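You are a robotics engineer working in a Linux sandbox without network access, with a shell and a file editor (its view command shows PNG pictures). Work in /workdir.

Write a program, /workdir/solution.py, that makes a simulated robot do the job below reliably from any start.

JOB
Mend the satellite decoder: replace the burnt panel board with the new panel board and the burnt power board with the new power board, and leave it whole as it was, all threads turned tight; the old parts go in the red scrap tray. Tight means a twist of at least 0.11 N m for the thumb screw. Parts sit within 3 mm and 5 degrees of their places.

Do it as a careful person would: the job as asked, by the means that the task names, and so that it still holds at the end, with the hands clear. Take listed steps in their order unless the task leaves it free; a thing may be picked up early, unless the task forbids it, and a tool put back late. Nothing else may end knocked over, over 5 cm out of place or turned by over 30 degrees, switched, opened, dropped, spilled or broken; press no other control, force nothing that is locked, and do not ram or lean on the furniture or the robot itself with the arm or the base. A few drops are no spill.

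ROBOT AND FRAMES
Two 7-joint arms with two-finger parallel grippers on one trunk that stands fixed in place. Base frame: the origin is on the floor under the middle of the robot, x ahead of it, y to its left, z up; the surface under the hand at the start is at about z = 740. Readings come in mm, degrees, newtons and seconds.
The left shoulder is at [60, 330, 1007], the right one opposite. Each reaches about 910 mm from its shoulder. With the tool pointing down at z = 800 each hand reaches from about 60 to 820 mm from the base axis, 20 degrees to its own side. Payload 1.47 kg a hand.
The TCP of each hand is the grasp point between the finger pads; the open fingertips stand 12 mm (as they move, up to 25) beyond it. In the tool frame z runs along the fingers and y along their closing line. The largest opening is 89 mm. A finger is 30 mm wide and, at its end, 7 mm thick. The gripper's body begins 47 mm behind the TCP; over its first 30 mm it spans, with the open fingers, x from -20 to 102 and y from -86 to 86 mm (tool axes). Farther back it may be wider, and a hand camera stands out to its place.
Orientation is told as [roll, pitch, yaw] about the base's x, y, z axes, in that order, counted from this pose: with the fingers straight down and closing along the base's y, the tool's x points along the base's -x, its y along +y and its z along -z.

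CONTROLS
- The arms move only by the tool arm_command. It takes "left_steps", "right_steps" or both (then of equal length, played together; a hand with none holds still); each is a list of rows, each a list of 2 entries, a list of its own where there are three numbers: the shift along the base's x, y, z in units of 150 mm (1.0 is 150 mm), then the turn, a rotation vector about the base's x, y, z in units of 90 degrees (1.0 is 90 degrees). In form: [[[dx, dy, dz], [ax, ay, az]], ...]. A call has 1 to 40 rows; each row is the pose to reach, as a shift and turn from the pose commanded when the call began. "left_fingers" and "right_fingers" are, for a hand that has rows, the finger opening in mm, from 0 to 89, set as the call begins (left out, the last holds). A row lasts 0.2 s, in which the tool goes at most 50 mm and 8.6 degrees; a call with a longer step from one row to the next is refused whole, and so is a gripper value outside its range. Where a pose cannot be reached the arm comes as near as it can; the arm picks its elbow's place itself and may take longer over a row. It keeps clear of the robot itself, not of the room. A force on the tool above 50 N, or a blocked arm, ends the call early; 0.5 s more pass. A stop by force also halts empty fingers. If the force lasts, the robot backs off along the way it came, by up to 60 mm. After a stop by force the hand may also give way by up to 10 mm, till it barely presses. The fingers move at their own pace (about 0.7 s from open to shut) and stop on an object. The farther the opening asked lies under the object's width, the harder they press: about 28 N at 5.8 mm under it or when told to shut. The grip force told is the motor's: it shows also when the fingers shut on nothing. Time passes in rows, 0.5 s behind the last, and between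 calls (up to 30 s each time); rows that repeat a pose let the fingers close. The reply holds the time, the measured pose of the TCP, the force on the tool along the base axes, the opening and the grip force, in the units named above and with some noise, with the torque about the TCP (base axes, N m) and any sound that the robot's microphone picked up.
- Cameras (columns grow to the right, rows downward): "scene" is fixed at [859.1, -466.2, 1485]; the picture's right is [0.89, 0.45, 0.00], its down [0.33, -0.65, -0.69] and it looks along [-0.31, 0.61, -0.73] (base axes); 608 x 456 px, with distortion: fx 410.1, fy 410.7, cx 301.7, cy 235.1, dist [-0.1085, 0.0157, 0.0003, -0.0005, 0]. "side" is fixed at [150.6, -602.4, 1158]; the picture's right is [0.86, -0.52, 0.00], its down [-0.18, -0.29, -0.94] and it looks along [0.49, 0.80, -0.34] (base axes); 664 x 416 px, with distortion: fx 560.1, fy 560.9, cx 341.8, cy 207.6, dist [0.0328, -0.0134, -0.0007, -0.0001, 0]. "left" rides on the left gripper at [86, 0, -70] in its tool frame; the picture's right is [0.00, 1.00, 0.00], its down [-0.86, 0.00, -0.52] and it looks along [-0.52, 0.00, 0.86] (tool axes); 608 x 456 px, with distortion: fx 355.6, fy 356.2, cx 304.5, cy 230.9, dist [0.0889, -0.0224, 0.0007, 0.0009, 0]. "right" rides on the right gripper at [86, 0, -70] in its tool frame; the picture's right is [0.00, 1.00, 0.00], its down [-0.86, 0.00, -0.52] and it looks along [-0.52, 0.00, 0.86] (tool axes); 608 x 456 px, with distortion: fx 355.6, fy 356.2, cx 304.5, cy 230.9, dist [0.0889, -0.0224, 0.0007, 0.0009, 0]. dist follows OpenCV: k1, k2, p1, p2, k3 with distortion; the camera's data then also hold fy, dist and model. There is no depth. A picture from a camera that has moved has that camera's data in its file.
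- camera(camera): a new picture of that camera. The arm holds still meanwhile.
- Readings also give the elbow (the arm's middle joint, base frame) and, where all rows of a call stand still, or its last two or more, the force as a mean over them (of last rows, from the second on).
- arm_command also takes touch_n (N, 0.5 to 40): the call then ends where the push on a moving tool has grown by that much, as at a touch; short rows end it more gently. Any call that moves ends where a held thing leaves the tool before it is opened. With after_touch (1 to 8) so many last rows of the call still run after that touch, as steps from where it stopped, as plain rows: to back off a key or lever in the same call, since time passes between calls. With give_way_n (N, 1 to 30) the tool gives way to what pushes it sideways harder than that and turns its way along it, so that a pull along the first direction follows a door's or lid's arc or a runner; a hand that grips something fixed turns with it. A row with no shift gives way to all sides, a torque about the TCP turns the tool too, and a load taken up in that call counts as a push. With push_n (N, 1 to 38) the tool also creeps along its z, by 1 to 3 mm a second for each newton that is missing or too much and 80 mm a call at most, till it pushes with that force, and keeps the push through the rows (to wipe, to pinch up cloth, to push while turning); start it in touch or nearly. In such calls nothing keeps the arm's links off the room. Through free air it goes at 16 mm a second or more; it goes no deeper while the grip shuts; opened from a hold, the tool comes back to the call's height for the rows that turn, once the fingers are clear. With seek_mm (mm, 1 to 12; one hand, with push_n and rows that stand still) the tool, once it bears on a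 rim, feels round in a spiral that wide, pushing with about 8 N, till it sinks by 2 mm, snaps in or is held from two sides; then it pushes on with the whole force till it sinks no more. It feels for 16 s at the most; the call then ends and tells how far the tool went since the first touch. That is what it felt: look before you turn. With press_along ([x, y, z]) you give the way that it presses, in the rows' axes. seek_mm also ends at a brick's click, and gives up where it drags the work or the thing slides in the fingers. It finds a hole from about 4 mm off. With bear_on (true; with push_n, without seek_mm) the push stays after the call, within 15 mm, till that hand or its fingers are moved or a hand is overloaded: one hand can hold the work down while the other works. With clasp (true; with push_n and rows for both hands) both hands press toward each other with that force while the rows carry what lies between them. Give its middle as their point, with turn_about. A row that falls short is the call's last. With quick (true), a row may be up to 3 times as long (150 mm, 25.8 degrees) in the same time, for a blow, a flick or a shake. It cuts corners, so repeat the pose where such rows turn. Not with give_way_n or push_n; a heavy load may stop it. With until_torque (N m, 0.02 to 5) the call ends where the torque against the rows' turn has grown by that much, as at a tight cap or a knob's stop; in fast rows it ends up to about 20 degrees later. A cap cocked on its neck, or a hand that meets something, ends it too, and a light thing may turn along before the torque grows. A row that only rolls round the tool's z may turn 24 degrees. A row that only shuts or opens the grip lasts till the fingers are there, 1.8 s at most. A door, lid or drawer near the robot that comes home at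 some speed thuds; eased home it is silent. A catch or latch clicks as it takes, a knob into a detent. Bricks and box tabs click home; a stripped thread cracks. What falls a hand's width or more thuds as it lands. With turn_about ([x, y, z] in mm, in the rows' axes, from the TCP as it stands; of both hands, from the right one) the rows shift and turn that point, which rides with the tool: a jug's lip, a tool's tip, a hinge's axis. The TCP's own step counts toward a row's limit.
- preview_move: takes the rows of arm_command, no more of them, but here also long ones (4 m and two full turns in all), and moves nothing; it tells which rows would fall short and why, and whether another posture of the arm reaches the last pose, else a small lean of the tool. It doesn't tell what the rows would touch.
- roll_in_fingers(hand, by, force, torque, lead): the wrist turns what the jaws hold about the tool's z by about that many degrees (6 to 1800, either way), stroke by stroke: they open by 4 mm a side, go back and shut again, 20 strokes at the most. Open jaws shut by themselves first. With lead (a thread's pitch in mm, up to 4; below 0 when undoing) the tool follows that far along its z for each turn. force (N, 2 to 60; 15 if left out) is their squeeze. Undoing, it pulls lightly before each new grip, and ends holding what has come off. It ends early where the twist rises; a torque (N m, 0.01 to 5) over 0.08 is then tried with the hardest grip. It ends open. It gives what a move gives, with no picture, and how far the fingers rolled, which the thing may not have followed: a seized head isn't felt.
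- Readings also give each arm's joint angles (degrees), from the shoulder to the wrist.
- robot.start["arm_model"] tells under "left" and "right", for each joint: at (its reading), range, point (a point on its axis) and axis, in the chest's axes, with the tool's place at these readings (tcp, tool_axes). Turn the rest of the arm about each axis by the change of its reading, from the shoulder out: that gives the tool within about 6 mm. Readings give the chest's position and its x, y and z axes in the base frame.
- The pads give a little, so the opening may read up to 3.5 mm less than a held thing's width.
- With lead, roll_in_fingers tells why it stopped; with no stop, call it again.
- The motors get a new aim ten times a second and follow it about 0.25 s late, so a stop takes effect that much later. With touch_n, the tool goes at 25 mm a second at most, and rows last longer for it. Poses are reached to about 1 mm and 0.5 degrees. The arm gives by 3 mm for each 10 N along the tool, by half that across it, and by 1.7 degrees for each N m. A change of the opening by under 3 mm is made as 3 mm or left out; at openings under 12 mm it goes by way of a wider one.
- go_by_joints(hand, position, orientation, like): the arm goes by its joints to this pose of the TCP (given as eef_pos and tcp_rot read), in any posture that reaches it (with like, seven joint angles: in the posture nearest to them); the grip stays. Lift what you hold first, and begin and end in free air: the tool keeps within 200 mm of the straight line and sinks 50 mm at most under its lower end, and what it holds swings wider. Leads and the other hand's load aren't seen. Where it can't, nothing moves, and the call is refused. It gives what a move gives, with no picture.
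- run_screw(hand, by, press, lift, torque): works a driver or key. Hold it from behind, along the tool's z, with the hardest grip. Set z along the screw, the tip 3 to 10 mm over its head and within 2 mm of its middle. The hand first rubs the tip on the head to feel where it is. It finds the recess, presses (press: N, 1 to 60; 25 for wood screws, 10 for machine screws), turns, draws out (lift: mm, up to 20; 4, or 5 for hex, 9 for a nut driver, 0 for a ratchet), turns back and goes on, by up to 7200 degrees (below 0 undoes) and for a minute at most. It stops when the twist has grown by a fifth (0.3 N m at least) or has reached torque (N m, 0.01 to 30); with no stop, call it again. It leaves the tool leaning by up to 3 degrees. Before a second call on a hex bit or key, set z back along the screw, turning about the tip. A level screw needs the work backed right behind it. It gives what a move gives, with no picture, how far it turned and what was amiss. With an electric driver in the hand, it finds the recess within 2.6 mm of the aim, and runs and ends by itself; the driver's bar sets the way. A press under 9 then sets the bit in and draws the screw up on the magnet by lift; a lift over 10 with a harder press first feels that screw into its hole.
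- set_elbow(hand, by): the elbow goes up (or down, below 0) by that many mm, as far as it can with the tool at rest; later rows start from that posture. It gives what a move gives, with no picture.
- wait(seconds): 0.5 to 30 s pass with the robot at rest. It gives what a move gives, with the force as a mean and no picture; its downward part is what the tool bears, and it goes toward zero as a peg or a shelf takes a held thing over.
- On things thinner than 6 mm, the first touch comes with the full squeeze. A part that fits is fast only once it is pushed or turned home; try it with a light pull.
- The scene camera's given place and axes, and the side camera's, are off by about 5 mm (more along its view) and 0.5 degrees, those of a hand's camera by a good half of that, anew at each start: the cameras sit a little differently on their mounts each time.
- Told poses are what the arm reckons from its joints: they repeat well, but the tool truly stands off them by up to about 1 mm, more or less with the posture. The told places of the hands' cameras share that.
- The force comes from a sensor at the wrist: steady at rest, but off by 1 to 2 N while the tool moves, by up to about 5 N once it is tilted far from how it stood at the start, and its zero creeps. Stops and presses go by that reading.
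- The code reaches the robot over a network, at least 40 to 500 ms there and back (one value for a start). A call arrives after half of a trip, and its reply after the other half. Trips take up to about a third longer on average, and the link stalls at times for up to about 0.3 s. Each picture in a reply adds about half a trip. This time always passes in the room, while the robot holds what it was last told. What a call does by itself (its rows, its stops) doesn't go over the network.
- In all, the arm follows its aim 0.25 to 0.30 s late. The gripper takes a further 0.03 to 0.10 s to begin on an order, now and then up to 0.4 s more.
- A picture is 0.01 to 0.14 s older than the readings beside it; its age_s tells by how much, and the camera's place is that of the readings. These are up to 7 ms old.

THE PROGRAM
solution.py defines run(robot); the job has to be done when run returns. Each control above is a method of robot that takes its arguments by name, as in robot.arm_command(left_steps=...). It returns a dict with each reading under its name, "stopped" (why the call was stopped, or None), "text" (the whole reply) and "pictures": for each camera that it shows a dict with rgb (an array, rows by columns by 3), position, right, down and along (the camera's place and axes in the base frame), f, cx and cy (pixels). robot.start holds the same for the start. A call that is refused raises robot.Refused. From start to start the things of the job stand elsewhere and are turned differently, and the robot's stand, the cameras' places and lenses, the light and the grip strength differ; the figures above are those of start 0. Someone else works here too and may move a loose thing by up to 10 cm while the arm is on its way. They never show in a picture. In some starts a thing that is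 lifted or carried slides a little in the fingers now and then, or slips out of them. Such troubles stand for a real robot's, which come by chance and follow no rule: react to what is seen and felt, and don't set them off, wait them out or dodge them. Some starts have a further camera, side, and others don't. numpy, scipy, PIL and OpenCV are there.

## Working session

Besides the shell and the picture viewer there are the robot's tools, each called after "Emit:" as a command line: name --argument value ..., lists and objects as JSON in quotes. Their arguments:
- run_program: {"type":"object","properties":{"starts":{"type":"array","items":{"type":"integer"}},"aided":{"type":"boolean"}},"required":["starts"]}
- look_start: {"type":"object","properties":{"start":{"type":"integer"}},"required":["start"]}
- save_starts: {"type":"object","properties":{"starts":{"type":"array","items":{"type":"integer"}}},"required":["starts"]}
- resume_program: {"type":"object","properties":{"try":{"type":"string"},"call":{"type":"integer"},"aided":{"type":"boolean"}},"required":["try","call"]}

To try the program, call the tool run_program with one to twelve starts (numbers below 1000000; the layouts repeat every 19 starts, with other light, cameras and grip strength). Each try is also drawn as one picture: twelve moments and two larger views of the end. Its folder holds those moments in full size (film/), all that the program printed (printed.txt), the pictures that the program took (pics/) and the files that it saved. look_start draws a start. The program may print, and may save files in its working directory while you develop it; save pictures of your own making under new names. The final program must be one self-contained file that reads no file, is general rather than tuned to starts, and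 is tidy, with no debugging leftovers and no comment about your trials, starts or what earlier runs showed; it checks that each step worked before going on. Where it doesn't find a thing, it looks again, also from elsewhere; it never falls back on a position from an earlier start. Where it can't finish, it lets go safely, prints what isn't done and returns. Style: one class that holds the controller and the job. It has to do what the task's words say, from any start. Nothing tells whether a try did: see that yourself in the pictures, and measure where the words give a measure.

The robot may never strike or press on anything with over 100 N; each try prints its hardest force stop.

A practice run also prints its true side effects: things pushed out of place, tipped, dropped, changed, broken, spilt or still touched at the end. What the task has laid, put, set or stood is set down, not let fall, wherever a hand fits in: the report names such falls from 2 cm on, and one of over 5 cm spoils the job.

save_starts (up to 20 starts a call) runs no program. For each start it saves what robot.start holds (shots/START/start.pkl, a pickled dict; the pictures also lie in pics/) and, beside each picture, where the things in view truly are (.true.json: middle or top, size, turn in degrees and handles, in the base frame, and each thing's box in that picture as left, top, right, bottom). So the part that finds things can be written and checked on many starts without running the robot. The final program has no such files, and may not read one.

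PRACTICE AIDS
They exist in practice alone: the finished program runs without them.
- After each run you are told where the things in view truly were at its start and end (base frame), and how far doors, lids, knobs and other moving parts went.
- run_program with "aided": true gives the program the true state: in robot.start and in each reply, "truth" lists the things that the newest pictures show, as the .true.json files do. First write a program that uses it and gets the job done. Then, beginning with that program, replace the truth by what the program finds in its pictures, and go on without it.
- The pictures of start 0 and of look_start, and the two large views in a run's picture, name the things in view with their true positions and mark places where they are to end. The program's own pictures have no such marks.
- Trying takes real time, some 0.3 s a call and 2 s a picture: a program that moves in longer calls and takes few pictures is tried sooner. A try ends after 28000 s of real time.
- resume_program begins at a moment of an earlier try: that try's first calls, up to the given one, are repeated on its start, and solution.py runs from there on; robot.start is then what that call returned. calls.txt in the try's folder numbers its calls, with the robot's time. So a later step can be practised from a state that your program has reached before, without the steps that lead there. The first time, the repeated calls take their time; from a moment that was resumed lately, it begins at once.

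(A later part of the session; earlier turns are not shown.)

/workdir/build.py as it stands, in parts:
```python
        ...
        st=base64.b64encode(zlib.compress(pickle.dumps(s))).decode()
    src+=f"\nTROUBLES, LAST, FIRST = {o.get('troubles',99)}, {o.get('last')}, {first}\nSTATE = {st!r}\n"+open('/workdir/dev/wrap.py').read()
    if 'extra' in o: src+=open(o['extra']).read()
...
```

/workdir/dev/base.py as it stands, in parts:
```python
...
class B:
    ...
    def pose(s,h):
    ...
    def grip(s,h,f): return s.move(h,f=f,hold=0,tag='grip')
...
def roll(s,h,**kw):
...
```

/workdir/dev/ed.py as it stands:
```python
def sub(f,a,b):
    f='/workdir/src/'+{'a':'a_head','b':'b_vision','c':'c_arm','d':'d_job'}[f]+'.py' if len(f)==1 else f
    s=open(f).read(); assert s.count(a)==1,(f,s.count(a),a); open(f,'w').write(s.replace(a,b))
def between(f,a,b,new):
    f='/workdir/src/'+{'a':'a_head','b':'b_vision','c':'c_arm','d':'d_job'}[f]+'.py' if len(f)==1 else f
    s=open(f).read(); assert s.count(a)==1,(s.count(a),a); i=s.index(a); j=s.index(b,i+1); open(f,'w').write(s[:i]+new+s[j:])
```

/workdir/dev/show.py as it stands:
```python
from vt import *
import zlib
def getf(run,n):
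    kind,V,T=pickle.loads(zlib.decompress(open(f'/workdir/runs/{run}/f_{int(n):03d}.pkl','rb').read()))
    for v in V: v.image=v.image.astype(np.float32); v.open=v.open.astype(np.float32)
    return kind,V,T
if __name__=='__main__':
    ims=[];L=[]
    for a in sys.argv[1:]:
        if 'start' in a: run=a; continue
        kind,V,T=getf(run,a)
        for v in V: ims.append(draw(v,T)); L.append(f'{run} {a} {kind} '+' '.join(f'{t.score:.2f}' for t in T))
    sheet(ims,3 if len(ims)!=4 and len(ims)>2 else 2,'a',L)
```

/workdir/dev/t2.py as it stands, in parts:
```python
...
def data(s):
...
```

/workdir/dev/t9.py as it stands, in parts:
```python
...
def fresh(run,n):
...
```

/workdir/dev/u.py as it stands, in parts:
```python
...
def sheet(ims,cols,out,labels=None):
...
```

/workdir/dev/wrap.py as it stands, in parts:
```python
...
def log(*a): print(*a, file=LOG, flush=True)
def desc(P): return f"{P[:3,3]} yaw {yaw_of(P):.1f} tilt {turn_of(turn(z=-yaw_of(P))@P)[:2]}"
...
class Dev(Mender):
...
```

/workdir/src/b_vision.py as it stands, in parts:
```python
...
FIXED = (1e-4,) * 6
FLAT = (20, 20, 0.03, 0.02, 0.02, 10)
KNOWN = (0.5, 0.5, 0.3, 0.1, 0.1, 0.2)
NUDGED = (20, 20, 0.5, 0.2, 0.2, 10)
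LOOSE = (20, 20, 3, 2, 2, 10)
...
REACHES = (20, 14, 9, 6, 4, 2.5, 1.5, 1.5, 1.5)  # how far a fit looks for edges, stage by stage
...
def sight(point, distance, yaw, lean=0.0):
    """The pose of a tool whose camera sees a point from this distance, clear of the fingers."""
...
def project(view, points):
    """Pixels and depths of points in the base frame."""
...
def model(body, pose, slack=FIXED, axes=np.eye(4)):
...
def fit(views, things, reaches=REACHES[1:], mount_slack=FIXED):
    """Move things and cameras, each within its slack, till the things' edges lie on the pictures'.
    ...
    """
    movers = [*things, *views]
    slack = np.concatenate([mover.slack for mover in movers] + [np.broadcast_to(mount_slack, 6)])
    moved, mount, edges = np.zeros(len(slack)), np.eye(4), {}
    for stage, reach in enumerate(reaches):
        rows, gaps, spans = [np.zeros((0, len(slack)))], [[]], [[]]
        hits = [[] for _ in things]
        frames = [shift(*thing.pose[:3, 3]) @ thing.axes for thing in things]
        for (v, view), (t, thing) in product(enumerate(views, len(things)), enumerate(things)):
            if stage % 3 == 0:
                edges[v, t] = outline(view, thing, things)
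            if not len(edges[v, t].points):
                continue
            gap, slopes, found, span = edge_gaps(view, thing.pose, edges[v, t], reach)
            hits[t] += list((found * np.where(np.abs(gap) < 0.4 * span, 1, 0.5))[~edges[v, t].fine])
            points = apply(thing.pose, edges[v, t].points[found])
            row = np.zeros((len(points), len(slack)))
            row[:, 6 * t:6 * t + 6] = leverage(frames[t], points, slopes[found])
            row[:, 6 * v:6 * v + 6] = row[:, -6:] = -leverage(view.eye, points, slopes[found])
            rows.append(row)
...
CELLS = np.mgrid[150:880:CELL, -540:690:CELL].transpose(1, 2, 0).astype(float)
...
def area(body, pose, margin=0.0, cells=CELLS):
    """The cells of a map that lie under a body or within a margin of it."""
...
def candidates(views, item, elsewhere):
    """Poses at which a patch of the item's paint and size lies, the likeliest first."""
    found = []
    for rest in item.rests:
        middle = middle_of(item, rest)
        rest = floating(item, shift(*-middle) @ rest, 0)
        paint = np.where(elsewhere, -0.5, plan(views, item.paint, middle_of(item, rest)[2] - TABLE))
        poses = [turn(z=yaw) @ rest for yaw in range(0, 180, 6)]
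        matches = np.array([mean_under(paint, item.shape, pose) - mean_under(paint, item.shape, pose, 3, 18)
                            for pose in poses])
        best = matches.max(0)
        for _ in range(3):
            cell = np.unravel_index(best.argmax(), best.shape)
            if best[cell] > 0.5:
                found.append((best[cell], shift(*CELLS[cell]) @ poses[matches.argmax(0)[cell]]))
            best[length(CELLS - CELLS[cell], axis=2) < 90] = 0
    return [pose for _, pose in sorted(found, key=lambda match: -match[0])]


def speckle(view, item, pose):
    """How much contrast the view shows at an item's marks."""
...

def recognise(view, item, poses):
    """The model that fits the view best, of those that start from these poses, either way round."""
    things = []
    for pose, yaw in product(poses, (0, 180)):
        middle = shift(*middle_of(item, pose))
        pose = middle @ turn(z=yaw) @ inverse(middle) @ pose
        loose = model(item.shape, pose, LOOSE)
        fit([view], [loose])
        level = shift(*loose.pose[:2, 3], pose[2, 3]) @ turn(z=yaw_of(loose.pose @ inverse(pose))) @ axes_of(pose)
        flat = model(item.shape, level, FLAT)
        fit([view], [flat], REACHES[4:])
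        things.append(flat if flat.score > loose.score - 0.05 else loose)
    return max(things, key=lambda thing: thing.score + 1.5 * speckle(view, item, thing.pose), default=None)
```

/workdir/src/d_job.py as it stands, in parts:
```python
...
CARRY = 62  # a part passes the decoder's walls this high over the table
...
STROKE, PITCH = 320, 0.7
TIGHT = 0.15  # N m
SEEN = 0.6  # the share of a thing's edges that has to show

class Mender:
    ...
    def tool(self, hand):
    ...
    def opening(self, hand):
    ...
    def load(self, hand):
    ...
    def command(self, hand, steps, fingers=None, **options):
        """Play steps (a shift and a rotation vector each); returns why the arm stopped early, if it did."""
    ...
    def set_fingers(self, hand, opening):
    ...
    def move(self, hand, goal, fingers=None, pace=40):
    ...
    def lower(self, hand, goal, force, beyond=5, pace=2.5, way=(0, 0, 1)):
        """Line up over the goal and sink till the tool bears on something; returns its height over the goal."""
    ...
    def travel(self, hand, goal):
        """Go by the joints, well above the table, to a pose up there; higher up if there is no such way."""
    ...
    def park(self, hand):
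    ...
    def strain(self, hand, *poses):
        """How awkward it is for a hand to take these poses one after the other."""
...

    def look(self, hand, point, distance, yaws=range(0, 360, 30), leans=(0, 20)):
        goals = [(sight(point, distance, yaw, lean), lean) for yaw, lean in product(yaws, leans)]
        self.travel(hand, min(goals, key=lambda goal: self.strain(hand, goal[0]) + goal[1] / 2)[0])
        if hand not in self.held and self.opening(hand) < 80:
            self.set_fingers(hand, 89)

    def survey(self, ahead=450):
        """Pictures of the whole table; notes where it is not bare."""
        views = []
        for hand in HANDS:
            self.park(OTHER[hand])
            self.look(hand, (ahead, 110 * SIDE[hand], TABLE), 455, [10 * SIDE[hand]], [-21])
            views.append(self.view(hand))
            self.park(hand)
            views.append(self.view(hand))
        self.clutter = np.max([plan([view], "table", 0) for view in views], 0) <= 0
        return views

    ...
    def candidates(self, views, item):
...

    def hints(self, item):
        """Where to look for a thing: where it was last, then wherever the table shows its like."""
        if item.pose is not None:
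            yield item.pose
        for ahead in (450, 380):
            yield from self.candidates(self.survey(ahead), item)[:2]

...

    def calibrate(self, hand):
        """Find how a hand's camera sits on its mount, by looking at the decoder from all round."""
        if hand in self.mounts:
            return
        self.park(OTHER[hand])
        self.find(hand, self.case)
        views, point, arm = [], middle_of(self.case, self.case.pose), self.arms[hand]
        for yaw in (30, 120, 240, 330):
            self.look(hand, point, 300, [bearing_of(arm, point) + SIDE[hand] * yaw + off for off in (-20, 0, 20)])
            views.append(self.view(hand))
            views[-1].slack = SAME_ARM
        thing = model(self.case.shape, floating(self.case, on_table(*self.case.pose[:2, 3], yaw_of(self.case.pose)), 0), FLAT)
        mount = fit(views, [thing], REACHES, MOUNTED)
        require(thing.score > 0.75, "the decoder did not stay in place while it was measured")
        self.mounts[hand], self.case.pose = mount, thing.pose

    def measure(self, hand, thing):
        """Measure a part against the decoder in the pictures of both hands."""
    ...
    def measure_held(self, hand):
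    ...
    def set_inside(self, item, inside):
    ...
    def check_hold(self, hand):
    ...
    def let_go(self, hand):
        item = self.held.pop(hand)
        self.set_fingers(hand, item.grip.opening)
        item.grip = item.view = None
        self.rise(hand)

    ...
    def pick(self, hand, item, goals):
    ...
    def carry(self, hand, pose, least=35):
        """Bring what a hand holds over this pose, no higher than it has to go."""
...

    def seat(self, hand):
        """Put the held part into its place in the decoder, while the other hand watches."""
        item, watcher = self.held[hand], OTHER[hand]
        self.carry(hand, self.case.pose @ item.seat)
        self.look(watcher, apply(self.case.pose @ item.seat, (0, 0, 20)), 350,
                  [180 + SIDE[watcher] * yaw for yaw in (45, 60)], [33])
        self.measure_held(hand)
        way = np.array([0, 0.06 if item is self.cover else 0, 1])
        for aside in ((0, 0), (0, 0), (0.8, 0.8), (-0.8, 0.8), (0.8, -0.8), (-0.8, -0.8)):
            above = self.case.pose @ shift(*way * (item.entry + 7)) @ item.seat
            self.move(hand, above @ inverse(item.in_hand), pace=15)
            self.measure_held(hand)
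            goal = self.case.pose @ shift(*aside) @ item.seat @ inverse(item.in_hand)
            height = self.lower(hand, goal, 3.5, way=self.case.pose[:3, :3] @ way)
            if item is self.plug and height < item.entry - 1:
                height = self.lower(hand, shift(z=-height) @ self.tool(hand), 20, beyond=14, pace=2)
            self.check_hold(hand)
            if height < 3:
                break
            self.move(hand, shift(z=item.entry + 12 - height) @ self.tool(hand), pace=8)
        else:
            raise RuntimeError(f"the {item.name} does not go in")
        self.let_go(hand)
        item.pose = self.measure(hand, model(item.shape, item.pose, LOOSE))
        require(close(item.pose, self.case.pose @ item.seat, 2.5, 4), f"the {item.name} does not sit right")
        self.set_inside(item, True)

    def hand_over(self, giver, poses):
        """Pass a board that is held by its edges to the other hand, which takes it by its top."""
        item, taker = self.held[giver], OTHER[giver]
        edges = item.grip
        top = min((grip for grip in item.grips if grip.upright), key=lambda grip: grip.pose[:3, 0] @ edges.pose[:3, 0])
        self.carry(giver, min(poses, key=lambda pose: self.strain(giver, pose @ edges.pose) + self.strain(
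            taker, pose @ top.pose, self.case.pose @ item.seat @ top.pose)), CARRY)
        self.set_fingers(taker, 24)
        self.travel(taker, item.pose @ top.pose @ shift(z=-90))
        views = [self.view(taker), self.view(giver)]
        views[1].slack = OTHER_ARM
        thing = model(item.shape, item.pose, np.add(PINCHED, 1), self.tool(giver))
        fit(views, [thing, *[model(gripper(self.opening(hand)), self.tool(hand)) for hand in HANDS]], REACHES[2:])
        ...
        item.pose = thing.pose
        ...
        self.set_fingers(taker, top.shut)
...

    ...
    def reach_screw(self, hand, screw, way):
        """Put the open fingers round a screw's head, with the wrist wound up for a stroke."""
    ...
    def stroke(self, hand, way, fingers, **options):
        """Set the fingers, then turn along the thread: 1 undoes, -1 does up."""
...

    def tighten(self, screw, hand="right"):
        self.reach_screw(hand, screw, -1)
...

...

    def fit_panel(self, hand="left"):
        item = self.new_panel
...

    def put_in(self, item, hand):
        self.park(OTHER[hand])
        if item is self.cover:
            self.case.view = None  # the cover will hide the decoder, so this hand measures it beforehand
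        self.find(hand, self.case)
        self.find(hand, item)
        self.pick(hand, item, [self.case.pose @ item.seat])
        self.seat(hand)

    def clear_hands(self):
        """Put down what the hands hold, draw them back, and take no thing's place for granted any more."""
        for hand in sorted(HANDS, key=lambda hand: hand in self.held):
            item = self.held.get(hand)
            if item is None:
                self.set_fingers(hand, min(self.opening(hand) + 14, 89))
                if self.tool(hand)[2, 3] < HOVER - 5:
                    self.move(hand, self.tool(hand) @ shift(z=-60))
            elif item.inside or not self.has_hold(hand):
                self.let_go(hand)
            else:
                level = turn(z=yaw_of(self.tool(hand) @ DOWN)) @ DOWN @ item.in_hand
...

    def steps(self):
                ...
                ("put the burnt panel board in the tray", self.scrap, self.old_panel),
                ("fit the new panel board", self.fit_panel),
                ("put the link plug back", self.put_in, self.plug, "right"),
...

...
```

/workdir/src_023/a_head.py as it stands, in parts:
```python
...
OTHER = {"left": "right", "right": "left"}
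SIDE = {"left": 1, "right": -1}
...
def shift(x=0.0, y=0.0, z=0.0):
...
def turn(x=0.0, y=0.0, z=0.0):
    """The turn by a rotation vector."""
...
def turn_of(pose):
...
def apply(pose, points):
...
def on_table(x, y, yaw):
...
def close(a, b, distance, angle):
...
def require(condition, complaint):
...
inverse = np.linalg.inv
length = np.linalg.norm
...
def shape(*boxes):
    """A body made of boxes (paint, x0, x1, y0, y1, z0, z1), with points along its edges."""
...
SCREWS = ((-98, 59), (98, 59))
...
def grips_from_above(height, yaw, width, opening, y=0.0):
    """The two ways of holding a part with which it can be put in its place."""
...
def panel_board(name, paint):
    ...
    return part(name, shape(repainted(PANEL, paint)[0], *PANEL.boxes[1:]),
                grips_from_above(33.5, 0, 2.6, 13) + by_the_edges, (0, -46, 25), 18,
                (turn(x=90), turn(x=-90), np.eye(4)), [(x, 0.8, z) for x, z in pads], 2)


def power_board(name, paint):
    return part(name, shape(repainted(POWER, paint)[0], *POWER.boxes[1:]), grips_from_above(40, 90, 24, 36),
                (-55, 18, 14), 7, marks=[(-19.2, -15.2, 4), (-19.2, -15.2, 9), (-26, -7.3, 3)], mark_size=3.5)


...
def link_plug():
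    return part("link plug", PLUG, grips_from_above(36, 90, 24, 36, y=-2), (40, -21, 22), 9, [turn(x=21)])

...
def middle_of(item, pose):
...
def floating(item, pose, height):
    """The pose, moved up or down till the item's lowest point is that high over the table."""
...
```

```bash
cd /workdir && cat > dev/x3.py <<'E'

def true_now(m, name):
    t = m.reading['truth']; t = t['things'] if isinstance(t, dict) else t
    return [tuple(v for v in (*x['centre'], x.get('yaw'), x.get('tilt'))) for x in t if x['name'] == name]
def ang(m): return max(true_now(m, 'thumb screw'), key=lambda s: s[1], default=[0] * 5)[1:4:2]
def experiment(m, hand='right'):
    m.reach_screw(hand, SCREWS[0], -1)
    for _ in range(13):
        if m.stroke(hand, -1, 0, until_torque=0.06): break
        m.stroke(hand, 1, 28)
    m.set_fingers(hand, 0); log('XX after stroke', ang(m))
    m.command(hand, [((0,0,0),(0,0,8*k)) for k in range(1,8)]); log('XX undone', ang(m))
    for T in (0.03,0.05,0.07,0.09,0.11,0.13,0.15,0.17):
        m.set_fingers(hand, 24); m.set_fingers(hand, 0); a=m.reading['right_tcp_rot'][2]
        st=m.command(hand, [((0,0,0),(0,0,-(1.6 if T<.04 else .6)*k)) for k in range(1,41)], until_torque=T)
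        log('XX', T, bool(st), ang(m), round(m.reading['right_tcp_rot'][2]-a,1), m.reading['right_wrist_torque'][2])
    m.set_fingers(hand, 24); m.set_fingers(hand, 0)
    m.command(hand, [((0,0,0),(0,0,8*k)) for k in range(1,11)]); log('XX undone', ang(m))
    for T in (0.09,0.11,0.13,0.15,0.17,0.19,0.22):
        m.reading = m.robot.roll_in_fingers(hand=hand, by=120, torque=T, lead=PITCH); txt=m.reading['text']; m.set_fingers(hand, 28)
        log('XX roll', T, ang(m), [l for l in txt.split('\n') if not l.startswith(('left','right','chest','clock'))])
Dev.steps = lambda s: [('x', experiment, s)]
E
python build.py dev resume=019_start7:253 extra=dev/x3.py troubles=0
```

```text
(no output)
```

Emit:
resume_program --try "019_start7" --call 253 --aided true

```text
start 7: the program ran to its end; ended at 837 s after 52 calls; force stops 0; side effects: none; picture: runs/024_start7/film.png
truly, at the start (base frame, mm): decoder base middle [576.0, 83.0, 763.0], turned -94.0 degrees; new power board middle [662.0, 350.0, 752.0], turned -29.0 degrees; new panel board middle [313.0, 256.0, 744.0], turned -28.0 degrees; vented cover middle [577.0, 83.0, 774.0], turned -94.0 degrees; thumb screw middle [640.0, 177.0, 789.0], turned -94.0 degrees; thumb screw middle [627.0, -19.0, 789.0], turned -94.0 degrees; red scrap tray top [650.0, -260.0, 744.0], turned -90.0 degrees
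truly, at the end (base frame, mm): decoder base middle [452.0, -21.0, 763.0], turned -91.0 degrees; new power board middle [470.0, 33.0, 766.0], turned -91.0 degrees; new panel board middle [401.0, -21.0, 765.0], turned -91.0 degrees; vented cover middle [453.0, -21.0, 774.0], turned -91.0 degrees; thumb screw middle [512.0, 76.0, 792.0], turned -26.0 degrees; thumb screw middle [508.0, -120.0, 794.0], turned -51.0 degrees; burnt panel board middle [604.0, -280.0, 748.0], turned -90.0 degrees; burnt power board middle [679.0, -281.0, 756.0], turned -90.0 degrees; red scrap tray top [650.0, -260.0, 744.0], turned -90.0 degrees; decoder leaflet middle [843.0, 115.0, 873.0], turned -86.0 degrees; scrap tray middle [650.0, -260.0, 754.0], turned -90.0 degrees
The decoder is mended.
clock 836.6 calls 305
```

```bash
cd /workdir && grep -E "XX" runs/024_start7/log.txt | cut -c1-200; W=200 dev/lg 024_start7 253 275 "T (new|burnt|link|dec|ven)" | head -40
```

```text
XX after stroke (79.0, 162.0)
XX undone (79.0, -142.0)
XX 0.03 True (79.0, -178.0) -36.2 -0.02
XX 0.05 False (79.0, 158.0) -23.8 0.01
XX 0.07 False (78.0, 135.0) -23.8 0.0
XX 0.09 False (77.0, 111.0) -23.6 0.01
XX 0.11 False (77.0, 87.0) 336.0 0.01
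XX 0.13 False (76.0, 63.0) -23.9 0.02
XX 0.15 False (75.0, 39.0) -24.1 0.01
XX 0.17 False (75.0, 14.0) -24.1 0.0
XX undone (75.0, 94.0)
XX roll 0.09 (76.0, -25.0) ['fingers rolled: 120.0', 'strokes: 2']
XX roll 0.11 (76.0, -146.0) ['fingers rolled: 120.0', 'strokes: 2']
XX roll 0.13 (76.0, 94.0) ['fingers rolled: 120.0', 'strokes: 2']
XX roll 0.15 (76.0, -26.0) ['fingers rolled: 120.0', 'strokes: 2']
XX roll 0.17 (76.0, -146.0) ['fingers rolled: 120.0', 'strokes: 2']
XX roll 0.19 (76.0, 94.0) ['fingers rolled: 120.0', 'strokes: 2']
XX roll 0.22 (76.0, -26.0) ['fingers rolled: 120.0', 'strokes: 2']
254 t581 travel>swing l 471.7 392.3 1106.5 | 0 18 45 F -0.3 -0.9 -0.3 Tz -0.01 w 88.7 0 q 0 -148 
 T thumb screw [(510, 77, 794, -52, 0), (509, -119, 794, -50, 0)]
 T scrap tray [(650, -260, 754, -90, 0)]
255 t582 travel>swing r 448.8 16.4 1014.5 | 0 0 -90 F 1.0 -1.0 0.3 Tz -0.01 w 63.6 0 q 1 -48 
256 t584 look>set_fingers r 448.7 16.6 1014.3 | 0 0 -90 F 0.8 -0.8 0.4 Tz -0.01 w 88.4 0 q 1 -48 
 recognise decoder 3 0.96 0.19 [454.9 -24.1 735.7] yaw -90.2 tilt [ 1.4 -0.8]
258 t589 travel>swing r 512.5 74.7 940.7 | 0 0 22 F 0.5 -0.9 0.3 Tz -0.01 w 88.4 0 q 3 -159 
 fit confirm 1.00 [454.2 -20.9 735.7] yaw -90.4 tilt [ 1.4 -0.8] moved [-3.3 -0.7 0.1] [ 0. 0. -0.2]
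260 t591 reach_screw>move r 511.9 77.4 834.4 | 0 0 22 F 0.6 -1.1 0.5 Tz 0.0 w 28.1 0 q 4 -158 
261 t593 reach_screw>feel r 511.9 78.0 811.8 | 0 0 22 F 0.7 -0.8 0.4 Tz 0.0 w 28.1 0 q 2 -159 
262 t598 experiment>stroke r 511.5 77.0 811.8 | 0 0 -123 F 2.3 0.9 0.3 Tz 0.0 w 15.1 28 q -24 -26 stopped in row 12 (right hand): the torque grew by the amount asked; the commanded pose is now the mea
 T thumb screw [(513, 79, 793, 162, 0), (510, -117, 794, -51, 0)]
263 t599 experiment>set_fingers r 511.5 77.0 811.8 | 0 0 -123 F 2.8 0.7 0.5 Tz -0.01 w 15.1 28 q -24 -26 
XX after stroke (79, 162)
264 t601 action>experiment r 511.5 77.5 811.8 | 0 0 -67 F 3.1 1.5 0.6 Tz -0.03 w 15.1 28 q -12 -76 
 T thumb screw [(511, 79, 793, -142, 0), (510, -117, 794, -50, 0)]
XX undone (79, -142)
265 t602 experiment>set_fingers r 511.0 76.4 811.9 | 0 0 -67 F 0.6 -0.8 0.7 Tz 0.01 w 24.0 0 q -12 -76 
 T thumb screw [(511, 79, 793, -142, 0), (509, -117, 794, -50, 0)]
266 t604 experiment>set_fingers r 511.3 76.7 812.0 | 0 0 -67 F 1.3 -0.4 0.5 Tz -0.02 w 15.1 28 q -12 -76 
 T thumb screw [(510, 79, 793, -142, 0), (509, -117, 794, -50, 0)]
267 t612 action>experiment r 510.1 76.4 811.9 | 0 0 -103 F -0.4 -0.7 0.3 Tz -0.02 w 15.1 28 q -19 -43 stopped in row 24 (right hand): the torque grew by the amount asked; the commanded pose is now the
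 T thumb screw [(511, 79, 793, -178, 0), (509, -117, 794, -50, 0)]
XX 0.03 True (79, -178) -36.2 -0.02
268 t614 experiment>set_fingers r 510.1 76.4 811.9 | 0 0 -103 F 0.9 -0.8 0.6 Tz 0.0 w 24.0 0 q -19 -43 
269 t615 experiment>set_fingers r 510.2 76.4 812.0 | 0 0 -103 F 1.0 -0.8 0.8 Tz -0.01 w 15.1 28 q -19 -43 
270 t627 action>experiment r 509.3 76.9 811.9 | 0 0 -127 F -2.1 -0.9 0.9 Tz 0.01 w 15.1 28 q -22 -21 
 T thumb screw [(511, 79, 793, 158, 0), (509, -117, 794, -50, 0)]
XX 0.05 False (79, 158) -23.8 0.01
271 t628 experiment>set_fingers r 510.2 76.8 812.1 | 0 0 -127 F 0.6 -1.1 0.4 Tz 0.0 w 24.0 0 q -22 -21 
272 t629 experiment>set_fingers r 509.9 77.0 812.1 | 0 0 -127 F 0.0 -0.3 0.9 Tz -0.02 w 15.1 28 q -22 -21 
 T thumb screw [(512, 79, 793, 158, 0), (509, -117, 794, -50, 0)]
273 t638 action>experiment r 510.0 77.1 812.1 | 0 0 -151 F 1.6 1.9 0.4 Tz 0.0 w 15.1 28 q -26 0 
 T thumb screw [(513, 78, 793, 135, 0), (509, -118, 794, -51, 0)]
XX 0.07 False (78, 135) -23.8 0.0
274 t640 experiment>set_fingers r 510.0 76.6 812.1 | 0 0 -152 F 0.7 -1.0 0.7 Tz -0.01 w 24.0 0 q -26 1 
275 t641 experiment>set_fingers r 510.0 76.9 812.2 | 0 0 -152 F 0.6 -0.5 0.6 Tz -0.02 w 15.1 28 q -26 1 
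```

```bash
cd /workdir && cat > /tmp/e2.py <<'E'
import sys; sys.path.insert(0,'/workdir/dev')
from ed import *
sub('b','flat.score > loose.score - 0.05','flat.score > min(loose.score - 0.05, 0.8)')
sub('/workdir/dev/x3.py',"    m.set_fingers(hand, 0); log('XX after stroke', ang(m))","""    for _ in range(3):
        m.reading = m.robot.roll_in_fingers(hand=hand, by=1200, torque=0.07, lead=PITCH); log('XX', m.reading['text'][-150:])
        if 'rose' in m.reading['text']: break
    m.set_fingers(hand, 0); log('XX after stroke', ang(m))""")
sub('/workdir/dev/x3.py',"(0.03,0.05,","(0.039,0.05,")
E
python /tmp/e2.py; python build.py dev resume=019_start7:253 extra=dev/x3.py troubles=0
```

```text
(no output)
```

Emit:
resume_program --try "019_start7" --call 253 --aided true

```text
start 7: the program ran to its end; ended at 866 s after 65 calls; force stops 0; side effects: none; picture: runs/025_start7/film.png
truly, at the start (base frame, mm): decoder base middle [576.0, 83.0, 763.0], turned -94.0 degrees; new power board middle [662.0, 350.0, 752.0], turned -29.0 degrees; new panel board middle [313.0, 256.0, 744.0], turned -28.0 degrees; vented cover middle [577.0, 83.0, 774.0], turned -94.0 degrees; thumb screw middle [640.0, 177.0, 789.0], turned -94.0 degrees; thumb screw middle [627.0, -19.0, 789.0], turned -94.0 degrees; red scrap tray top [650.0, -260.0, 744.0], turned -90.0 degrees
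truly, at the end (base frame, mm): decoder base middle [452.0, -21.0, 763.0], turned -90.0 degrees; vented cover middle [454.0, -22.0, 774.0], turned -90.0 degrees; thumb screw middle [510.0, 76.0, 789.0], turned -96.0 degrees; thumb screw middle [509.0, -120.0, 794.0], turned -50.0 degrees; burnt panel board middle [604.0, -280.0, 748.0], turned -90.0 degrees; burnt power board middle [679.0, -281.0, 756.0], turned -90.0 degrees; red scrap tray top [650.0, -260.0, 744.0], turned -90.0 degrees; decoder leaflet middle [843.0, 115.0, 873.0], turned -86.0 degrees; scrap tray middle [650.0, -260.0, 754.0], turned -90.0 degrees
The decoder is mended.
clock 866.2 calls 318
```

```bash
cd /workdir && grep -E "XX" runs/025_start7/log.txt | cut -c1-200
```

```text
XX  axes: [[1.0, 0.0, 0.0], [0.0, 1.0, 0.0], [0.0, 0.0, 1.0]]
XX after stroke (77.0, -70.0)
XX undone (77.0, -14.0)
XX 0.039 True (77.0, -41.0) 332.8 -0.02
XX 0.05 True (77.0, -54.0) -12.4 -0.02
XX 0.07 True (77.0, -60.0) -6.6 -0.02
XX 0.09 True (77.0, -67.0) -6.8 -0.03
XX 0.11 True (77.0, -73.0) -6.0 -0.03
XX 0.13 True (77.0, -76.0) -3.4 -0.02
XX 0.15 True (77.0, -79.0) -4.1 -0.04
XX 0.17 True (77.0, -83.0) -4.9 -0.04
XX undone (77.0, -7.0)
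XX roll 0.09 (76.0, -79.0) ['fingers rolled: 63.0', 'strokes: 3', 'stopped: the twist at the wrist rose to the torque asked for']
XX roll 0.11 (76.0, -82.0) ['fingers rolled: 2.0', 'strokes: 2', 'stopped: the twist at the wrist rose to the torque asked for']
XX roll 0.13 (76.0, -85.0) ['fingers rolled: 2.0', 'strokes: 2', 'stopped: the twist at the wrist rose to the torque asked for']
XX roll 0.15 (76.0, -88.0) ['fingers rolled: 2.0', 'strokes: 2', 'stopped: the twist at the wrist rose to the torque asked for']
XX roll 0.17 (76.0, -92.0) ['fingers rolled: 120.0', 'strokes: 5']
XX roll 0.19 (76.0, -94.0) ['fingers rolled: 120.0', 'strokes: 2']
XX roll 0.22 (76.0, -96.0) ['fingers rolled: 120.0', 'strokes: 2']
```

```bash
cd /workdir/dev && cat > t20.py <<'E'
from t9 import *
import re,os
for f in sorted(glob.glob('../runs/019*/log.txt')+glob.glob('../runs/023*/log.txt')):
    run=f.split('/')[2]; L=open(f).read().split('\n'); out=[]
    for i,l in enumerate(L):
        if 'let_go>rise>move' in l and 'fit measure' in ' '.join(L[i+1:i+9]) and '=====' not in ' '.join(L[i+1:i+4]):
            n=int(l.split()[0])+2
            if not os.path.exists(f'../runs/{run}/f_{n:03d}.pkl'): continue
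            k,V,T=fresh(run,n); nb=len(T[0].shape.boxes); seat={3:(0,-46,25),4:(40,-21,22),7:(-55,18,14)}.get(nb,(0,.4,0))
            T[0].slack=(1.5,1.5,1,.5,.5,.5)
            fit(V,T,REACHES[3:]); d=inverse(T[1].pose@shift(*seat))@T[0].pose
            out.append(f'{nb}: {T[0].score:.2f} {T[1].score:.2f} {length(d[:3,3]):.1f} {length(turn_of(d)):.1f}')
    print(run,' | '.join(out))
E
python t20.py
```

```text
019_start2 3: 0.98 0.95 2.1 0.4 | 4: 0.98 0.92 1.2 0.5 | 7: 0.95 0.97 1.7 0.1 | 21: 1.00 1.00 1.1 0.8
019_start4 3: 0.97 0.97 2.0 0.3 | 4: 0.98 0.94 0.6 0.4 | 7: 0.95 0.97 1.7 0.2 | 21: 1.00 1.00 1.0 0.9
019_start7 3: 1.00 0.96 1.3 0.4 | 4: 1.00 0.94 0.7 0.3 | 7: 0.94 0.97 1.7 0.3 | 21: 1.00 1.00 1.6 0.9
019_start8 3: 0.96 0.97 1.7 0.3 | 4: 1.00 0.92 0.6 0.3 | 7: 0.97 0.98 1.5 0.2 | 21: 1.00 0.99 1.6 0.8
023_start10 3: 1.00 0.97 1.2 0.4 | 4: 1.00 0.90 0.6 0.4 | 7: 0.93 0.97 1.8 0.3 | 21: 1.00 1.00 1.2 0.8
023_start11 3: 0.90 0.96 2.0 0.4 | 4: 0.99 0.90 0.6 0.4 | 7: 0.95 0.97 1.3 0.1 | 21: 0.99 0.98 1.3 0.8
023_start12 
023_start13 3: 1.00 0.95 1.7 0.3 | 4: 0.99 0.92 1.3 0.4 | 7: 0.93 0.97 1.5 0.3 | 21: 1.00 0.99 1.6 0.8
023_start14 3: 0.85 0.96 0.9 0.3 | 4: 1.00 0.95 0.7 0.3 | 7: 0.97 0.98 1.6 0.2 | 21: 1.00 1.00 2.1 0.9
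023_start15 3: 0.98 0.95 1.2 0.3
023_start16 3: 0.88 0.97 1.3 0.5 | 4: 1.00 0.94 0.9 0.5 | 7: 0.97 0.98 1.8 0.1 | 21: 1.00 1.00 0.9 0.9
023_start9 3: 0.93 0.97 1.5 0.2 | 4: 1.00 0.93 0.8 0.6 | 7: 0.96 0.97 1.8 0.3 | 21: 1.00 1.00 1.3 0.8
```

```bash
cd /workdir/dev && sed -i 's/{length(d\[:3,3\]):.1f} {length(turn_of(d)):.1f}/{np.round(d[:3,3],1)}/; s/{T\[0\].score:.2f} {T\[1\].score:.2f} //' t20.py && python t20.py; cat > rel2.py <<'E'
import sys,re,glob,numpy as np
for f in sorted(sum([glob.glob(f'/workdir/runs/{r}*/log.txt') for r in sys.argv[1:]],[])):
    last={}; out=[]
    def rel(d,k):
        b=d['decoder base'][0]; a=np.radians(b[3]); R=np.array([[np.cos(a),np.sin(a),0],[-np.sin(a),np.cos(a),0],[0,0,1]])
        v=d[k][0]; return np.r_[R@(np.array(v[:3])-b[:3]),(v[3]-b[3]+180)%360-180]
    for l in open(f):
        m=re.match(r'\s+T (.*?) (\[.*)',l)
        if m: last[m[1]]=eval(m[2])
        try:
            if l.startswith('===== pull the link') and not out: out=[rel(last,k) for k in('burnt panel board','burnt power board','link plug')]
            if l.startswith('===== put the cover back'): print(f.split('/')[3],*[np.round(rel(last,k)-o,1) for k,o in zip(('new panel board','new power board','link plug'),out)]); break
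        except KeyError: pass
E
python rel2.py 019 023
```

```text
019_start2 3: [-0.1  0.2  2.1] | 4: [-0.1  0.4  1.1] | 7: [0.4 0.4 1.6] | 21: [ 0.   0.9 -0.6]
019_start4 3: [ 0.8 -1.7  0.5] | 4: [-0.2  0.2  0.5] | 7: [0.2 0.4 1.6] | 21: [-0.3  0.5 -0.8]
019_start7 3: [ 0.7 -0.   1. ] | 4: [0.  0.1 0.7] | 7: [0.  0.1 1.7] | 21: [-0.2  1.4 -0.7]
019_start8 3: [-1.  -0.2  1.4] | 4: [-0.4 -0.   0.5] | 7: [0.4 0.6 1.3] | 21: [-0.   1.5 -0.5]
023_start10 3: [ 0.4 -0.   1.1] | 4: [-0.4  0.   0.5] | 7: [0.3 0.5 1.7] | 21: [-0.7  0.5 -0.8]
023_start11 3: [ 0.9 -1.6  0.8] | 4: [-0.1  0.2  0.6] | 7: [0.1 0.3 1.3] | 21: [ 0.3  0.9 -0.9]
023_start12 
023_start13 3: [-0.3 -0.3  1.6] | 4: [-0.5  0.3  1.1] | 7: [-0.3  0.2  1.5] | 21: [-0.3  1.4 -0.8]
023_start14 3: [-0.3 -0.9 -0. ] | 4: [-0.4 -0.2  0.4] | 7: [0.  0.6 1.5] | 21: [-0.   1.9 -1. ]
023_start15 3: [-0.5 -0.1  1.1]
023_start16 3: [-0.7 -1.  -0.2] | 4: [-0.3  0.1  0.9] | 7: [-0.5  0.5  1.6] | 21: [-0.2  0.3 -0.8]
023_start9 3: [-0.6 -0.6  1.3] | 4: [-0.4 -0.   0.7] | 7: [0.4 0.3 1.7] | 21: [-0.4  1.1 -0.7]
019_start2 [0. 0. 0. 0.] [0. 1. 0. 0.] [-1.  0.  0. -1.]
019_start4
019_start7
019_start8
023_start10
023_start11
023_start13
023_start14
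023_start16
023_start9
```

```bash
cd /workdir && cat > /tmp/e3.py <<'E'
import sys; sys.path.insert(0,'/workdir/dev')
from ed import *
sub('a','(0, -46, 25), 18','(0, -46, 25.8), 18')
sub('a','(-55, 18, 14), 7','(-55, 18.2, 15.2), 6')
sub('a','(40, -21, 22), 9','(39.8, -21, 22.5), 8.5')
sub('a','grips_from_above(40, 90, 24, 36)','grips_from_above(39, 90, 24, 36)')
sub('b','NUDGED = ','SETTLED = (1.5, 1.5, 1, 0.5, 0.5, 0.5)\nNUDGED = ')
sub('b','''        for (v, view), (t, thing) in product(enumerate(views, len(things)), enumerate(things)):
''','''        for (v, view), (t, thing) in product(enumerate(views, len(things)), enumerate(things)):
            if thing.slack is FIXED:
                continue
''')
sub('b','def recognise(view, item, poses):','def recognise(view, item, poses, scenery=()):')
sub('b','fit([view], [loose])','fit([view], [loose, *scenery])')
sub('b','fit([view], [flat], ','fit([view], [flat, *scenery], ')
between('d','    def look(self','    def survey','''    def look(self, hand, point, distance, yaws=range(0, 360, 30), leans=(0, 20)):
        """Turn a hand's camera on a point; returns whether the arm can do that."""
        goals = [sight(point, distance, yaw, lean) for yaw, lean in product(yaws, leans)]
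        costs = [self.strain(hand, goal) + 30 * length(goal[:2, 2]) for goal in goals]
        if min(costs) == np.inf:
            return False
        self.travel(hand, goals[np.argmin(costs)])
        if hand not in self.held and self.opening(hand) < 80:
            self.set_fingers(hand, 89)
        return True

''')
between('d','    def hints(self','    def calibrate','''    def scenery(self, item):
        return [] if item is self.case else [model(self.case.shape, self.case.pose)]

    def hints(self, item):
        """Where to look for a thing: where it was last, then wherever the table shows its like."""
        if item.pose is not None:
            yield floating(item, item.pose, 0)
        for ahead in (450, 380):
            yield from self.candidates(self.survey(ahead), item)[:3]

    def inspect(self, hand, item, pose):
        """Look closely for a thing near this pose; returns whether it is there."""
        for _ in range(3):
            aim = middle_of(item, pose)
            if not self.look(hand, aim, 330 if item in (self.case, self.cover, self.tray) else 235):
                break
            view = self.view(hand)
            thing = recognise(view, item, [pose, *self.candidates([view], item)[:4]], self.scenery(item))
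            if thing.score < SEEN:
                break
            pose = thing.pose
            if length(middle_of(item, pose) - aim) < 50:
                item.pose, item.view = pose, view
                return True
        return False

    def find(self, hand, item):
        """Make sure that a thing's pose is known from a close look."""
        item = self.case if item.inside else item
        if item.view is None:
            require(any(self.inspect(hand, item, pose) for pose in self.hints(item)),
                    f"the {item.name} is nowhere to be seen")
            if item not in (self.case, self.plug) and close(item.pose, self.case.pose @ item.seat, 3.5, 4):
                self.set_inside(item, True)

    def confirm(self, hand, item):
        """Check from where the hand is that a thing still lies where it was found, and refine its pose."""
        item = self.case if item.inside else item
        thing = model(item.shape, item.pose, NUDGED)
        fit([self.view(hand)], [thing, *self.scenery(item)])
        require(thing.score > SEEN, f"the {item.name} is not where it was")
        item.pose = thing.pose

''')
between('d','    def seat(self','    def hand_over','''    def snap_in(self, hand):
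        """Push the held plug home; returns whether it is fast, by its snap or else by a light pull."""
        self.lower(hand, self.tool(hand), 20, beyond=20, pace=2)
        if "snap" in self.reading["text"]:
            return True
        home = self.tool(hand)
        self.move(hand, shift(z=6) @ home, pace=2)
        return self.load(hand) > 2 and self.lower(hand, home, 6) < 3

    def seat(self, hand):
        """Put the held part into its place in the decoder, while the other hand watches."""
        item, watcher = self.held[hand], OTHER[hand]
        self.carry(hand, self.case.pose @ item.seat)
        self.look(watcher, apply(self.case.pose @ item.seat, (0, 0, 20)), 350,
                  [180 + SIDE[watcher] * yaw for yaw in (45, 60)], [33])
        self.measure_held(hand)
        way = np.array([0, 0.06 if item is self.cover else 0, 1])
        for aside in ((0, 0), (0, 0), (0.8, 0.8), (-0.8, 0.8), (0.8, -0.8), (-0.8, -0.8)):
            above = self.case.pose @ shift(*way * (item.entry + 7)) @ item.seat
            self.move(hand, above @ inverse(item.in_hand), pace=15)
            self.measure_held(hand)
            goal = self.case.pose @ shift(*aside) @ item.seat @ inverse(item.in_hand)
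            height = self.lower(hand, goal, 3.5, way=self.case.pose[:3, :3] @ way)
            self.check_hold(hand)
            if (height < item.entry - 1 and self.snap_in(hand)) if item is self.plug else height < 2.7:
                break
            self.move(hand, shift(z=item.entry + 12 - height) @ self.tool(hand), pace=8)
        else:
            raise RuntimeError(f"the {item.name} does not go in")
        self.let_go(hand)
        item.pose = self.measure(hand, model(item.shape, self.case.pose @ item.seat, SETTLED))
        require(close(item.pose, self.case.pose @ item.seat, 3, 4), f"the {item.name} does not sit right")
        self.set_inside(item, True)

''')
between('d','    def tighten(self','    # ----','''    def roll(self, hand, by, torque):
        """Do up a screw with the hardest grip; returns whether the twist has risen to this torque."""
        self.reading = self.robot.roll_in_fingers(hand=hand, by=by, torque=torque, lead=PITCH)
        return "rose to the torque" in self.reading["text"]

    def tighten(self, screw, hand="right"):
        self.reach_screw(hand, screw, -1)
        for _ in range(9):
            if self.stroke(hand, -1, 0, until_torque=0.08):
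                break
            self.stroke(hand, 1, 28)
        require(any(self.roll(hand, 720, TIGHT) for _ in range(3)), "the screw has not come tight")
        self.roll(hand, 30, FIRM)

''')
sub('d','TIGHT = 0.15  # N m','TIGHT, FIRM = 0.13, 0.18  # N m: the twist that has to be felt, and the most that a last turn may give')
sub('d','SEEN = 0.6 ','SEEN = 0.65')
sub('d','''        item = self.held.pop(hand)
        self.set_fingers(hand, item.grip.opening)
''','''        item = self.held.pop(hand)
        item.pose = self.tool(hand) @ item.in_hand
        self.set_fingers(hand, item.grip.opening)
''')
between('d','    def fit_panel(self','    def clear_hands','''    def put_in(self, item, hand):
        self.park(OTHER[hand])
        self.find(hand, item)
        if item.inside:
            return
        if not (area(item.shape, item.pose) & area(self.case.shape, self.case.pose)).any():
            self.case.view = None
            self.find(hand, self.case)
        if item is self.new_panel and item.pose[2, 2] < 0.75:
            face = 0 if item.pose[2, 1] > 0 else 180
            poses = [floating(item, on_table(420, 170, yaw) @ turn(x=45) @ turn(z=face), CARRY)
                     for yaw in range(-60, 61, 15)]
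            self.pick(hand, item, poses)
            self.hand_over(hand, poses)
            self.seat(OTHER[hand])
        else:
            self.pick(hand, item, [self.case.pose @ item.seat])
            self.seat(hand)

''')
sub('d','self.fit_panel),','self.put_in, self.new_panel, "left"),')
E
python /tmp/e3.py; grep -n "item in (\|item not in" src/d_job.py
```

```text
28:        for item in (self.cover, self.plug, self.old_panel, self.old_power):
180:            if not self.look(hand, aim, 330 if item in (self.case, self.cover, self.tray) else 235):
198:            if item not in (self.case, self.plug) and close(item.pose, self.case.pose @ item.seat, 3.5, 4):
456:        for item in (self.case, self.tray, self.new_panel, self.new_power):
```

```bash
cd /workdir && cat > /tmp/e4.py <<'E'
import sys; sys.path.insert(0,'/workdir/dev')
from ed import *
sub('d','330 if item in (self.case, self.cover, self.tray) else 235','330 if item.shape.high.max() > 90 else 235')
sub('d','''            if item not in (self.case, self.plug) and close(item.pose, self.case.pose @ item.seat, 3.5, 4):
                self.set_inside(item, True)
''','''            if item is not self.case and close(item.pose, self.case.pose @ item.seat, 3.5, 4):
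                self.set_inside(item, item is not self.plug)
''')
sub('d','''            self.case.view = None
            self.find(hand, self.case)
        if item is self.new_panel''','''            if item is self.cover:
                self.case.view = None  # the cover will hide the decoder, so this hand measures it beforehand
            self.find(hand, self.case)
        if item is self.new_panel''')
E
python /tmp/e4.py; cd dev && python t7.py | cut -c1-200 | tail -19; cd ..; python build.py dev troubles=6
```

```text
 0 | 3   2   2                          | 9   0  -2 >   0   0 0.85 0.27 0.04 | 2   2   8 >   0   1 0.83 0.35 0.12 | 3   2   0 >   2 180 0.82 0.00 0.00 4.6s
 1 | 3   3   0 >   3   0 0.99 0.20 0.03 | 9   2   2 >   2   0 1.00 0.25 0.04 | 2   2  -3 >   3   0 0.92 0.31 0.16 | 3   2   0 >   2 179 0.82 0.00 0.00 5.5s
 2 | 3   4   0 >   4   0 0.97 0.22 0.03 | 9   6  -2 >   5   0 0.93 0.23 0.03 | 2   8   1 >   5   1 0.87 0.26 0.17 | 3   4   0 >   5 180 0.87 0.00 0.00 5.4s
 3 | 3   1   2 >   3   1 1.00 0.20 0.03 | 9   4  -3 >   3   1 1.00 0.27 0.05 | 2   3   2 >   3   0 0.92 0.43 0.13 | 3   2   0 >   3 180 0.84 0.00 0.00 5.2s
 4 | 3   4  -3 >   5   0 1.00 0.23 0.03 | 9   1  -2 >   7 180 1.00 0.16 0.05 | 2   4  -6 >   2   0 0.88 0.32 0.14 | 3   3   0 >   3 180 0.80 0.00 0.00 5.4s
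 5 | 3   4   3 >   2   1 0.99 0.23 0.03 | 9   5   3 >   3   0 0.92 0.23 0.03 | 2   8   5 >   3   0 0.88 0.36 0.11 | 3   4   0 >   5 180 0.88 0.00 0.00 5.4s
 6 | 3   5  -1 >   7   0 1.00 0.22 0.02 | 9   3   3 >   3   0 1.00 0.24 0.04 | 2   1  10 >   4   0 0.91 0.36 0.13 | 3   4   0 >   7 180 0.86 0.00 0.00 5.3s
 7 | 3   3   4 >   8   0 1.00 0.21 0.03 | 9  11  -2 >   7   0 0.89 0.27 0.04 | 2   8  -1 >   9   1 0.93 0.31 0.16 | 3   8   0 >   6   0 0.81 0.00 0.00 5.5s
 8 | 3   8  -2                          | 9   4   4 >   2   0 0.87 0.27 0.05 | 2   4   7 >   2   0 0.83 0.38 0.12 | 3   1   0 >   6 180 0.87 0.00 0.00 4.6s
 9 | 3   5  -2 >   6   1 1.00 0.20 0.02 | 9   1  -5 >   1   1 0.93 0.24 0.04 | 2   6   4 >   1   0 0.91 0.29 0.15 | 3   2   0 >   5 179 0.89 0.00 0.00 5.5s
10 | 3   1   1 >   2   0 0.83 0.21 0.03 | 9   3   6 >   2   0 1.00 0.25 0.04 | 2   8   0 >   3   0 0.92 0.35 0.14 | 3   7   0 >   5 180 0.81 0.00 0.00 5.7s
11 | 3   3   3 >   7   0 1.00 0.22 0.03 | 9   5   3 >   7   0 0.94 0.28 0.05 | 2   6  -6 >   6   0 0.90 0.40 0.13 | 3  10   0 >   6 180 0.87 0.00 0.00 5.6s
12 | 3   3   3                          | 9   2   4 >   1   1 0.93 0.27 0.03 | 2   4   7 >   0   1 0.91 0.37 0.16 | 3   8   0 >   3 180 0.86 0.00 0.00 4.6s
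13 | 3   4   3 >   6   0 1.00 0.23 0.03 | 9   3   1 >   5   0 0.95 0.26 0.05 | 2   6   1 >   4   0 0.85 0.32 0.14 | 3   1   0 >   7 180 0.89 0.00 0.00 5.6s
14 | 3   3   4 >   6   0 1.00 0.21 0.02 | 9   2  -4 >   2   0 0.92 0.28 0.04 | 2   6   1 >   1   1 0.91 0.37 0.12 | 3   8   0 >   6 180 0.84 0.00 0.00 5.5s
15 | 3   6   1 >   4   0 1.00 0.21 0.02 | 9   3  -4 >   5   0 0.95 0.25 0.06 | 2   5  -5 >   4   0 0.93 0.40 0.14 | 3   2   0 >   4 180 0.89 0.00 0.00 5.5s
16 | 3   4   3 >   5   0 1.00 0.22 0.02 | 9   3   1 >   5   0 0.87 0.29 0.06 | 2   6   1 >   4   0 0.83 0.38 0.11 | 3   4   0 >   6 180 0.89 0.00 0.00 5.6s
17 | 3   4  -1 >   2   0 1.00 0.21 0.03 | 9   2   1 >   3   1 0.93 0.27 0.03 | 2  11   2 >   3   0 0.94 0.34 0.15 | 2   3   0 >   5 180 0.79 0.00 0.00 5.4s
18 | 3   3  -3 >   4   0 1.00 0.22 0.03 | 9   1  -2 >   2   0 1.00 0.26 0.04 | 2   3   5 >   1   0 0.93 0.44 0.13 | 3   3   0 >   2 179 0.78 0.00 0.00 5.6s
```

```bash
cd /workdir/dev && cat > t21.py <<'E'
from t2 import *
none=np.zeros(CELLS.shape[:2],bool); ims=[]
item=panel_board('p','green')
for s in (4,8,16,7,1):
    V,T=data(s); v=V['np']; P=T['pa'].pose; out=f'{s}'
    for R in (np.eye(4),turn(y=180),turn(x=180),turn(z=180)):
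        pose=floating(item,P@R,0)
        lo=model(item.shape,pose,LOOSE); fit([v],[lo]); fl=model(item.shape,pose,FLAT); fit([v],[fl])
        out+=f' | {lo.score:.2f} {speckle(v,item,lo.pose):.2f} z{lo.pose[2,3]:.1f} {fl.score:.2f} {speckle(v,item,fl.pose):.2f}'
        if R[0,0]==1 and R[1,1]==1: out+=desc(lo.pose)[-22:]
    print(out)
    px=project(v,P[None,:3,3])[0][0].astype(int); ims.append(cv2.resize(np.clip(v.image[max(px[1]-90,0):px[1]+90,px[0]-120:px[0]+120,::-1],0,255).astype(np.uint8),(480,360)))
sheet(ims,3,'a')
E
python t21.py
```

```text
4 | 1.00 0.26 z742.8 0.84 0.23.53 tilt [89.77  0.51] | 1.00 0.04 z742.8 0.84 0.05 | 1.00 0.15 z741.7 1.00 0.16 | 1.00 0.05 z741.7 1.00 0.05
8 | 1.00 0.28 z743.0 0.87 0.27.75 tilt [90.67  0.45] | 1.00 0.04 z743.0 0.87 0.05 | 1.00 0.18 z742.1 0.98 0.17 | 1.00 0.05 z742.1 0.98 0.05
16 | 1.00 0.29 z752.3 0.87 0.29.91 tilt [89.71  0.33] | 1.00 0.06 z752.3 0.87 0.06 | 1.00 0.19 z751.6 0.70 0.18 | 1.00 0.06 z751.6 0.70 0.07
7 | 1.00 0.26 z751.7 0.89 0.27.33 tilt [90.22 -0.19] | 1.00 0.05 z751.7 0.89 0.04 | 1.00 0.16 z750.5 0.74 0.06 | 1.00 0.05 z750.5 0.74 0.07
1 | 1.00 0.26 z748.1 1.00 0.2586.05 tilt [89.6  0. ] | 1.00 0.04 z748.1 1.00 0.04 | 1.00 0.12 z747.8 0.82 0.10 | 1.00 0.04 z747.8 0.82 0.06
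```

```bash
cd /workdir/dev && ../dev/lg 019_start7 116 170 "T |move|fingers|swing" | cut -c1-110 | head -30; ls ../runs/019_start7/f_1[0-6]*
```

```text
===== put the burnt panel board in the tray 116
 recognise scrap tray 3 0.95 0.00 [ 651.1 -260.7 740. ] yaw 89.8 tilt [0. 0.]
123 t336 pick>feel r 405.7 -20.3 799.2 | 0 0 -90 F 0.3 -0.3 0.6 Tz 0.0 w 12.8 0 q 4 -47 
127 t345 scrap>carry r 624.3 -280.9 826.7 | 0 0 -90 F 0.8 -0.6 0.2 Tz 0.0 w 2.4 25 q -9 -89 
129 t349 set_down>lower r 625.3 -279.7 792.1 | 0 0 -90 F 0.6 -0.7 0.7 Tz 0.0 w 2.4 24 q -9 -89 TOUCH
 recognise scrap tray 3 0.98 0.00 [ 651.1 -261. 740. ] yaw 89.9 tilt [ 0. -0.]
===== fit the new panel board 134
 recognise new panel board 4 1.00 0.26 [311.8 255.1 747.8] yaw -28.2 tilt [90. -0.]
142 t372 pick>feel l 352.8 234.4 766.9 | 0 0 152 F 0.8 -0.6 0.6 Tz 0.0 w 41.7 0 q 0 -10 
145 t378 hand_over>carry l 454.6 137.3 826.5 | 45 0 120 F 0.5 -0.8 0.4 Tz -0.09 w 28.1 16 q -6 -64 
151 t389 hand_over>feel r 400.9 158.7 837.5 | 45 0 -60 F 1.0 -0.4 -0.3 Tz 0.09 w 24.0 0 q -2 30 
157 t401 seat>carry r 405.3 -20.4 846.5 | 0 0 -90 F 0.4 -0.5 0.1 Tz 0.0 w 2.4 24 q 13 -46 
 rel [ -1.8 -45.4 72.5] yaw -0.4 tilt [-0.2 0.1]
 rel [ 0.1 -45.6 50.4] yaw -0.0 tilt [-0.5 -0.4]
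165 t414 seat>lower r 404.3 -22.4 798.4 | 1 0 -90 F 1.0 -0.4 1.3 Tz -0.01 w 2.4 24 q 12 -44 TOUCH
 rel [ 0.8 -46. 26.3] yaw 0.3 tilt [0.3 0.2]
===== put the link plug back 169
../runs/019_start7/f_101.pkl
../runs/019_start7/f_119.pkl
../runs/019_start7/f_121.pkl
../runs/019_start7/f_134.pkl
../runs/019_start7/f_138.pkl
../runs/019_start7/f_140.pkl
../runs/019_start7/f_149.pkl
../runs/019_start7/f_161.pkl
../runs/019_start7/f_164.pkl
../runs/019_start7/f_169.pkl
```

```bash
cd /workdir/dev && python zoom.py 019_start7 134:0n 138:0n 149:01n 161:01n
```

```text
(no output)
```

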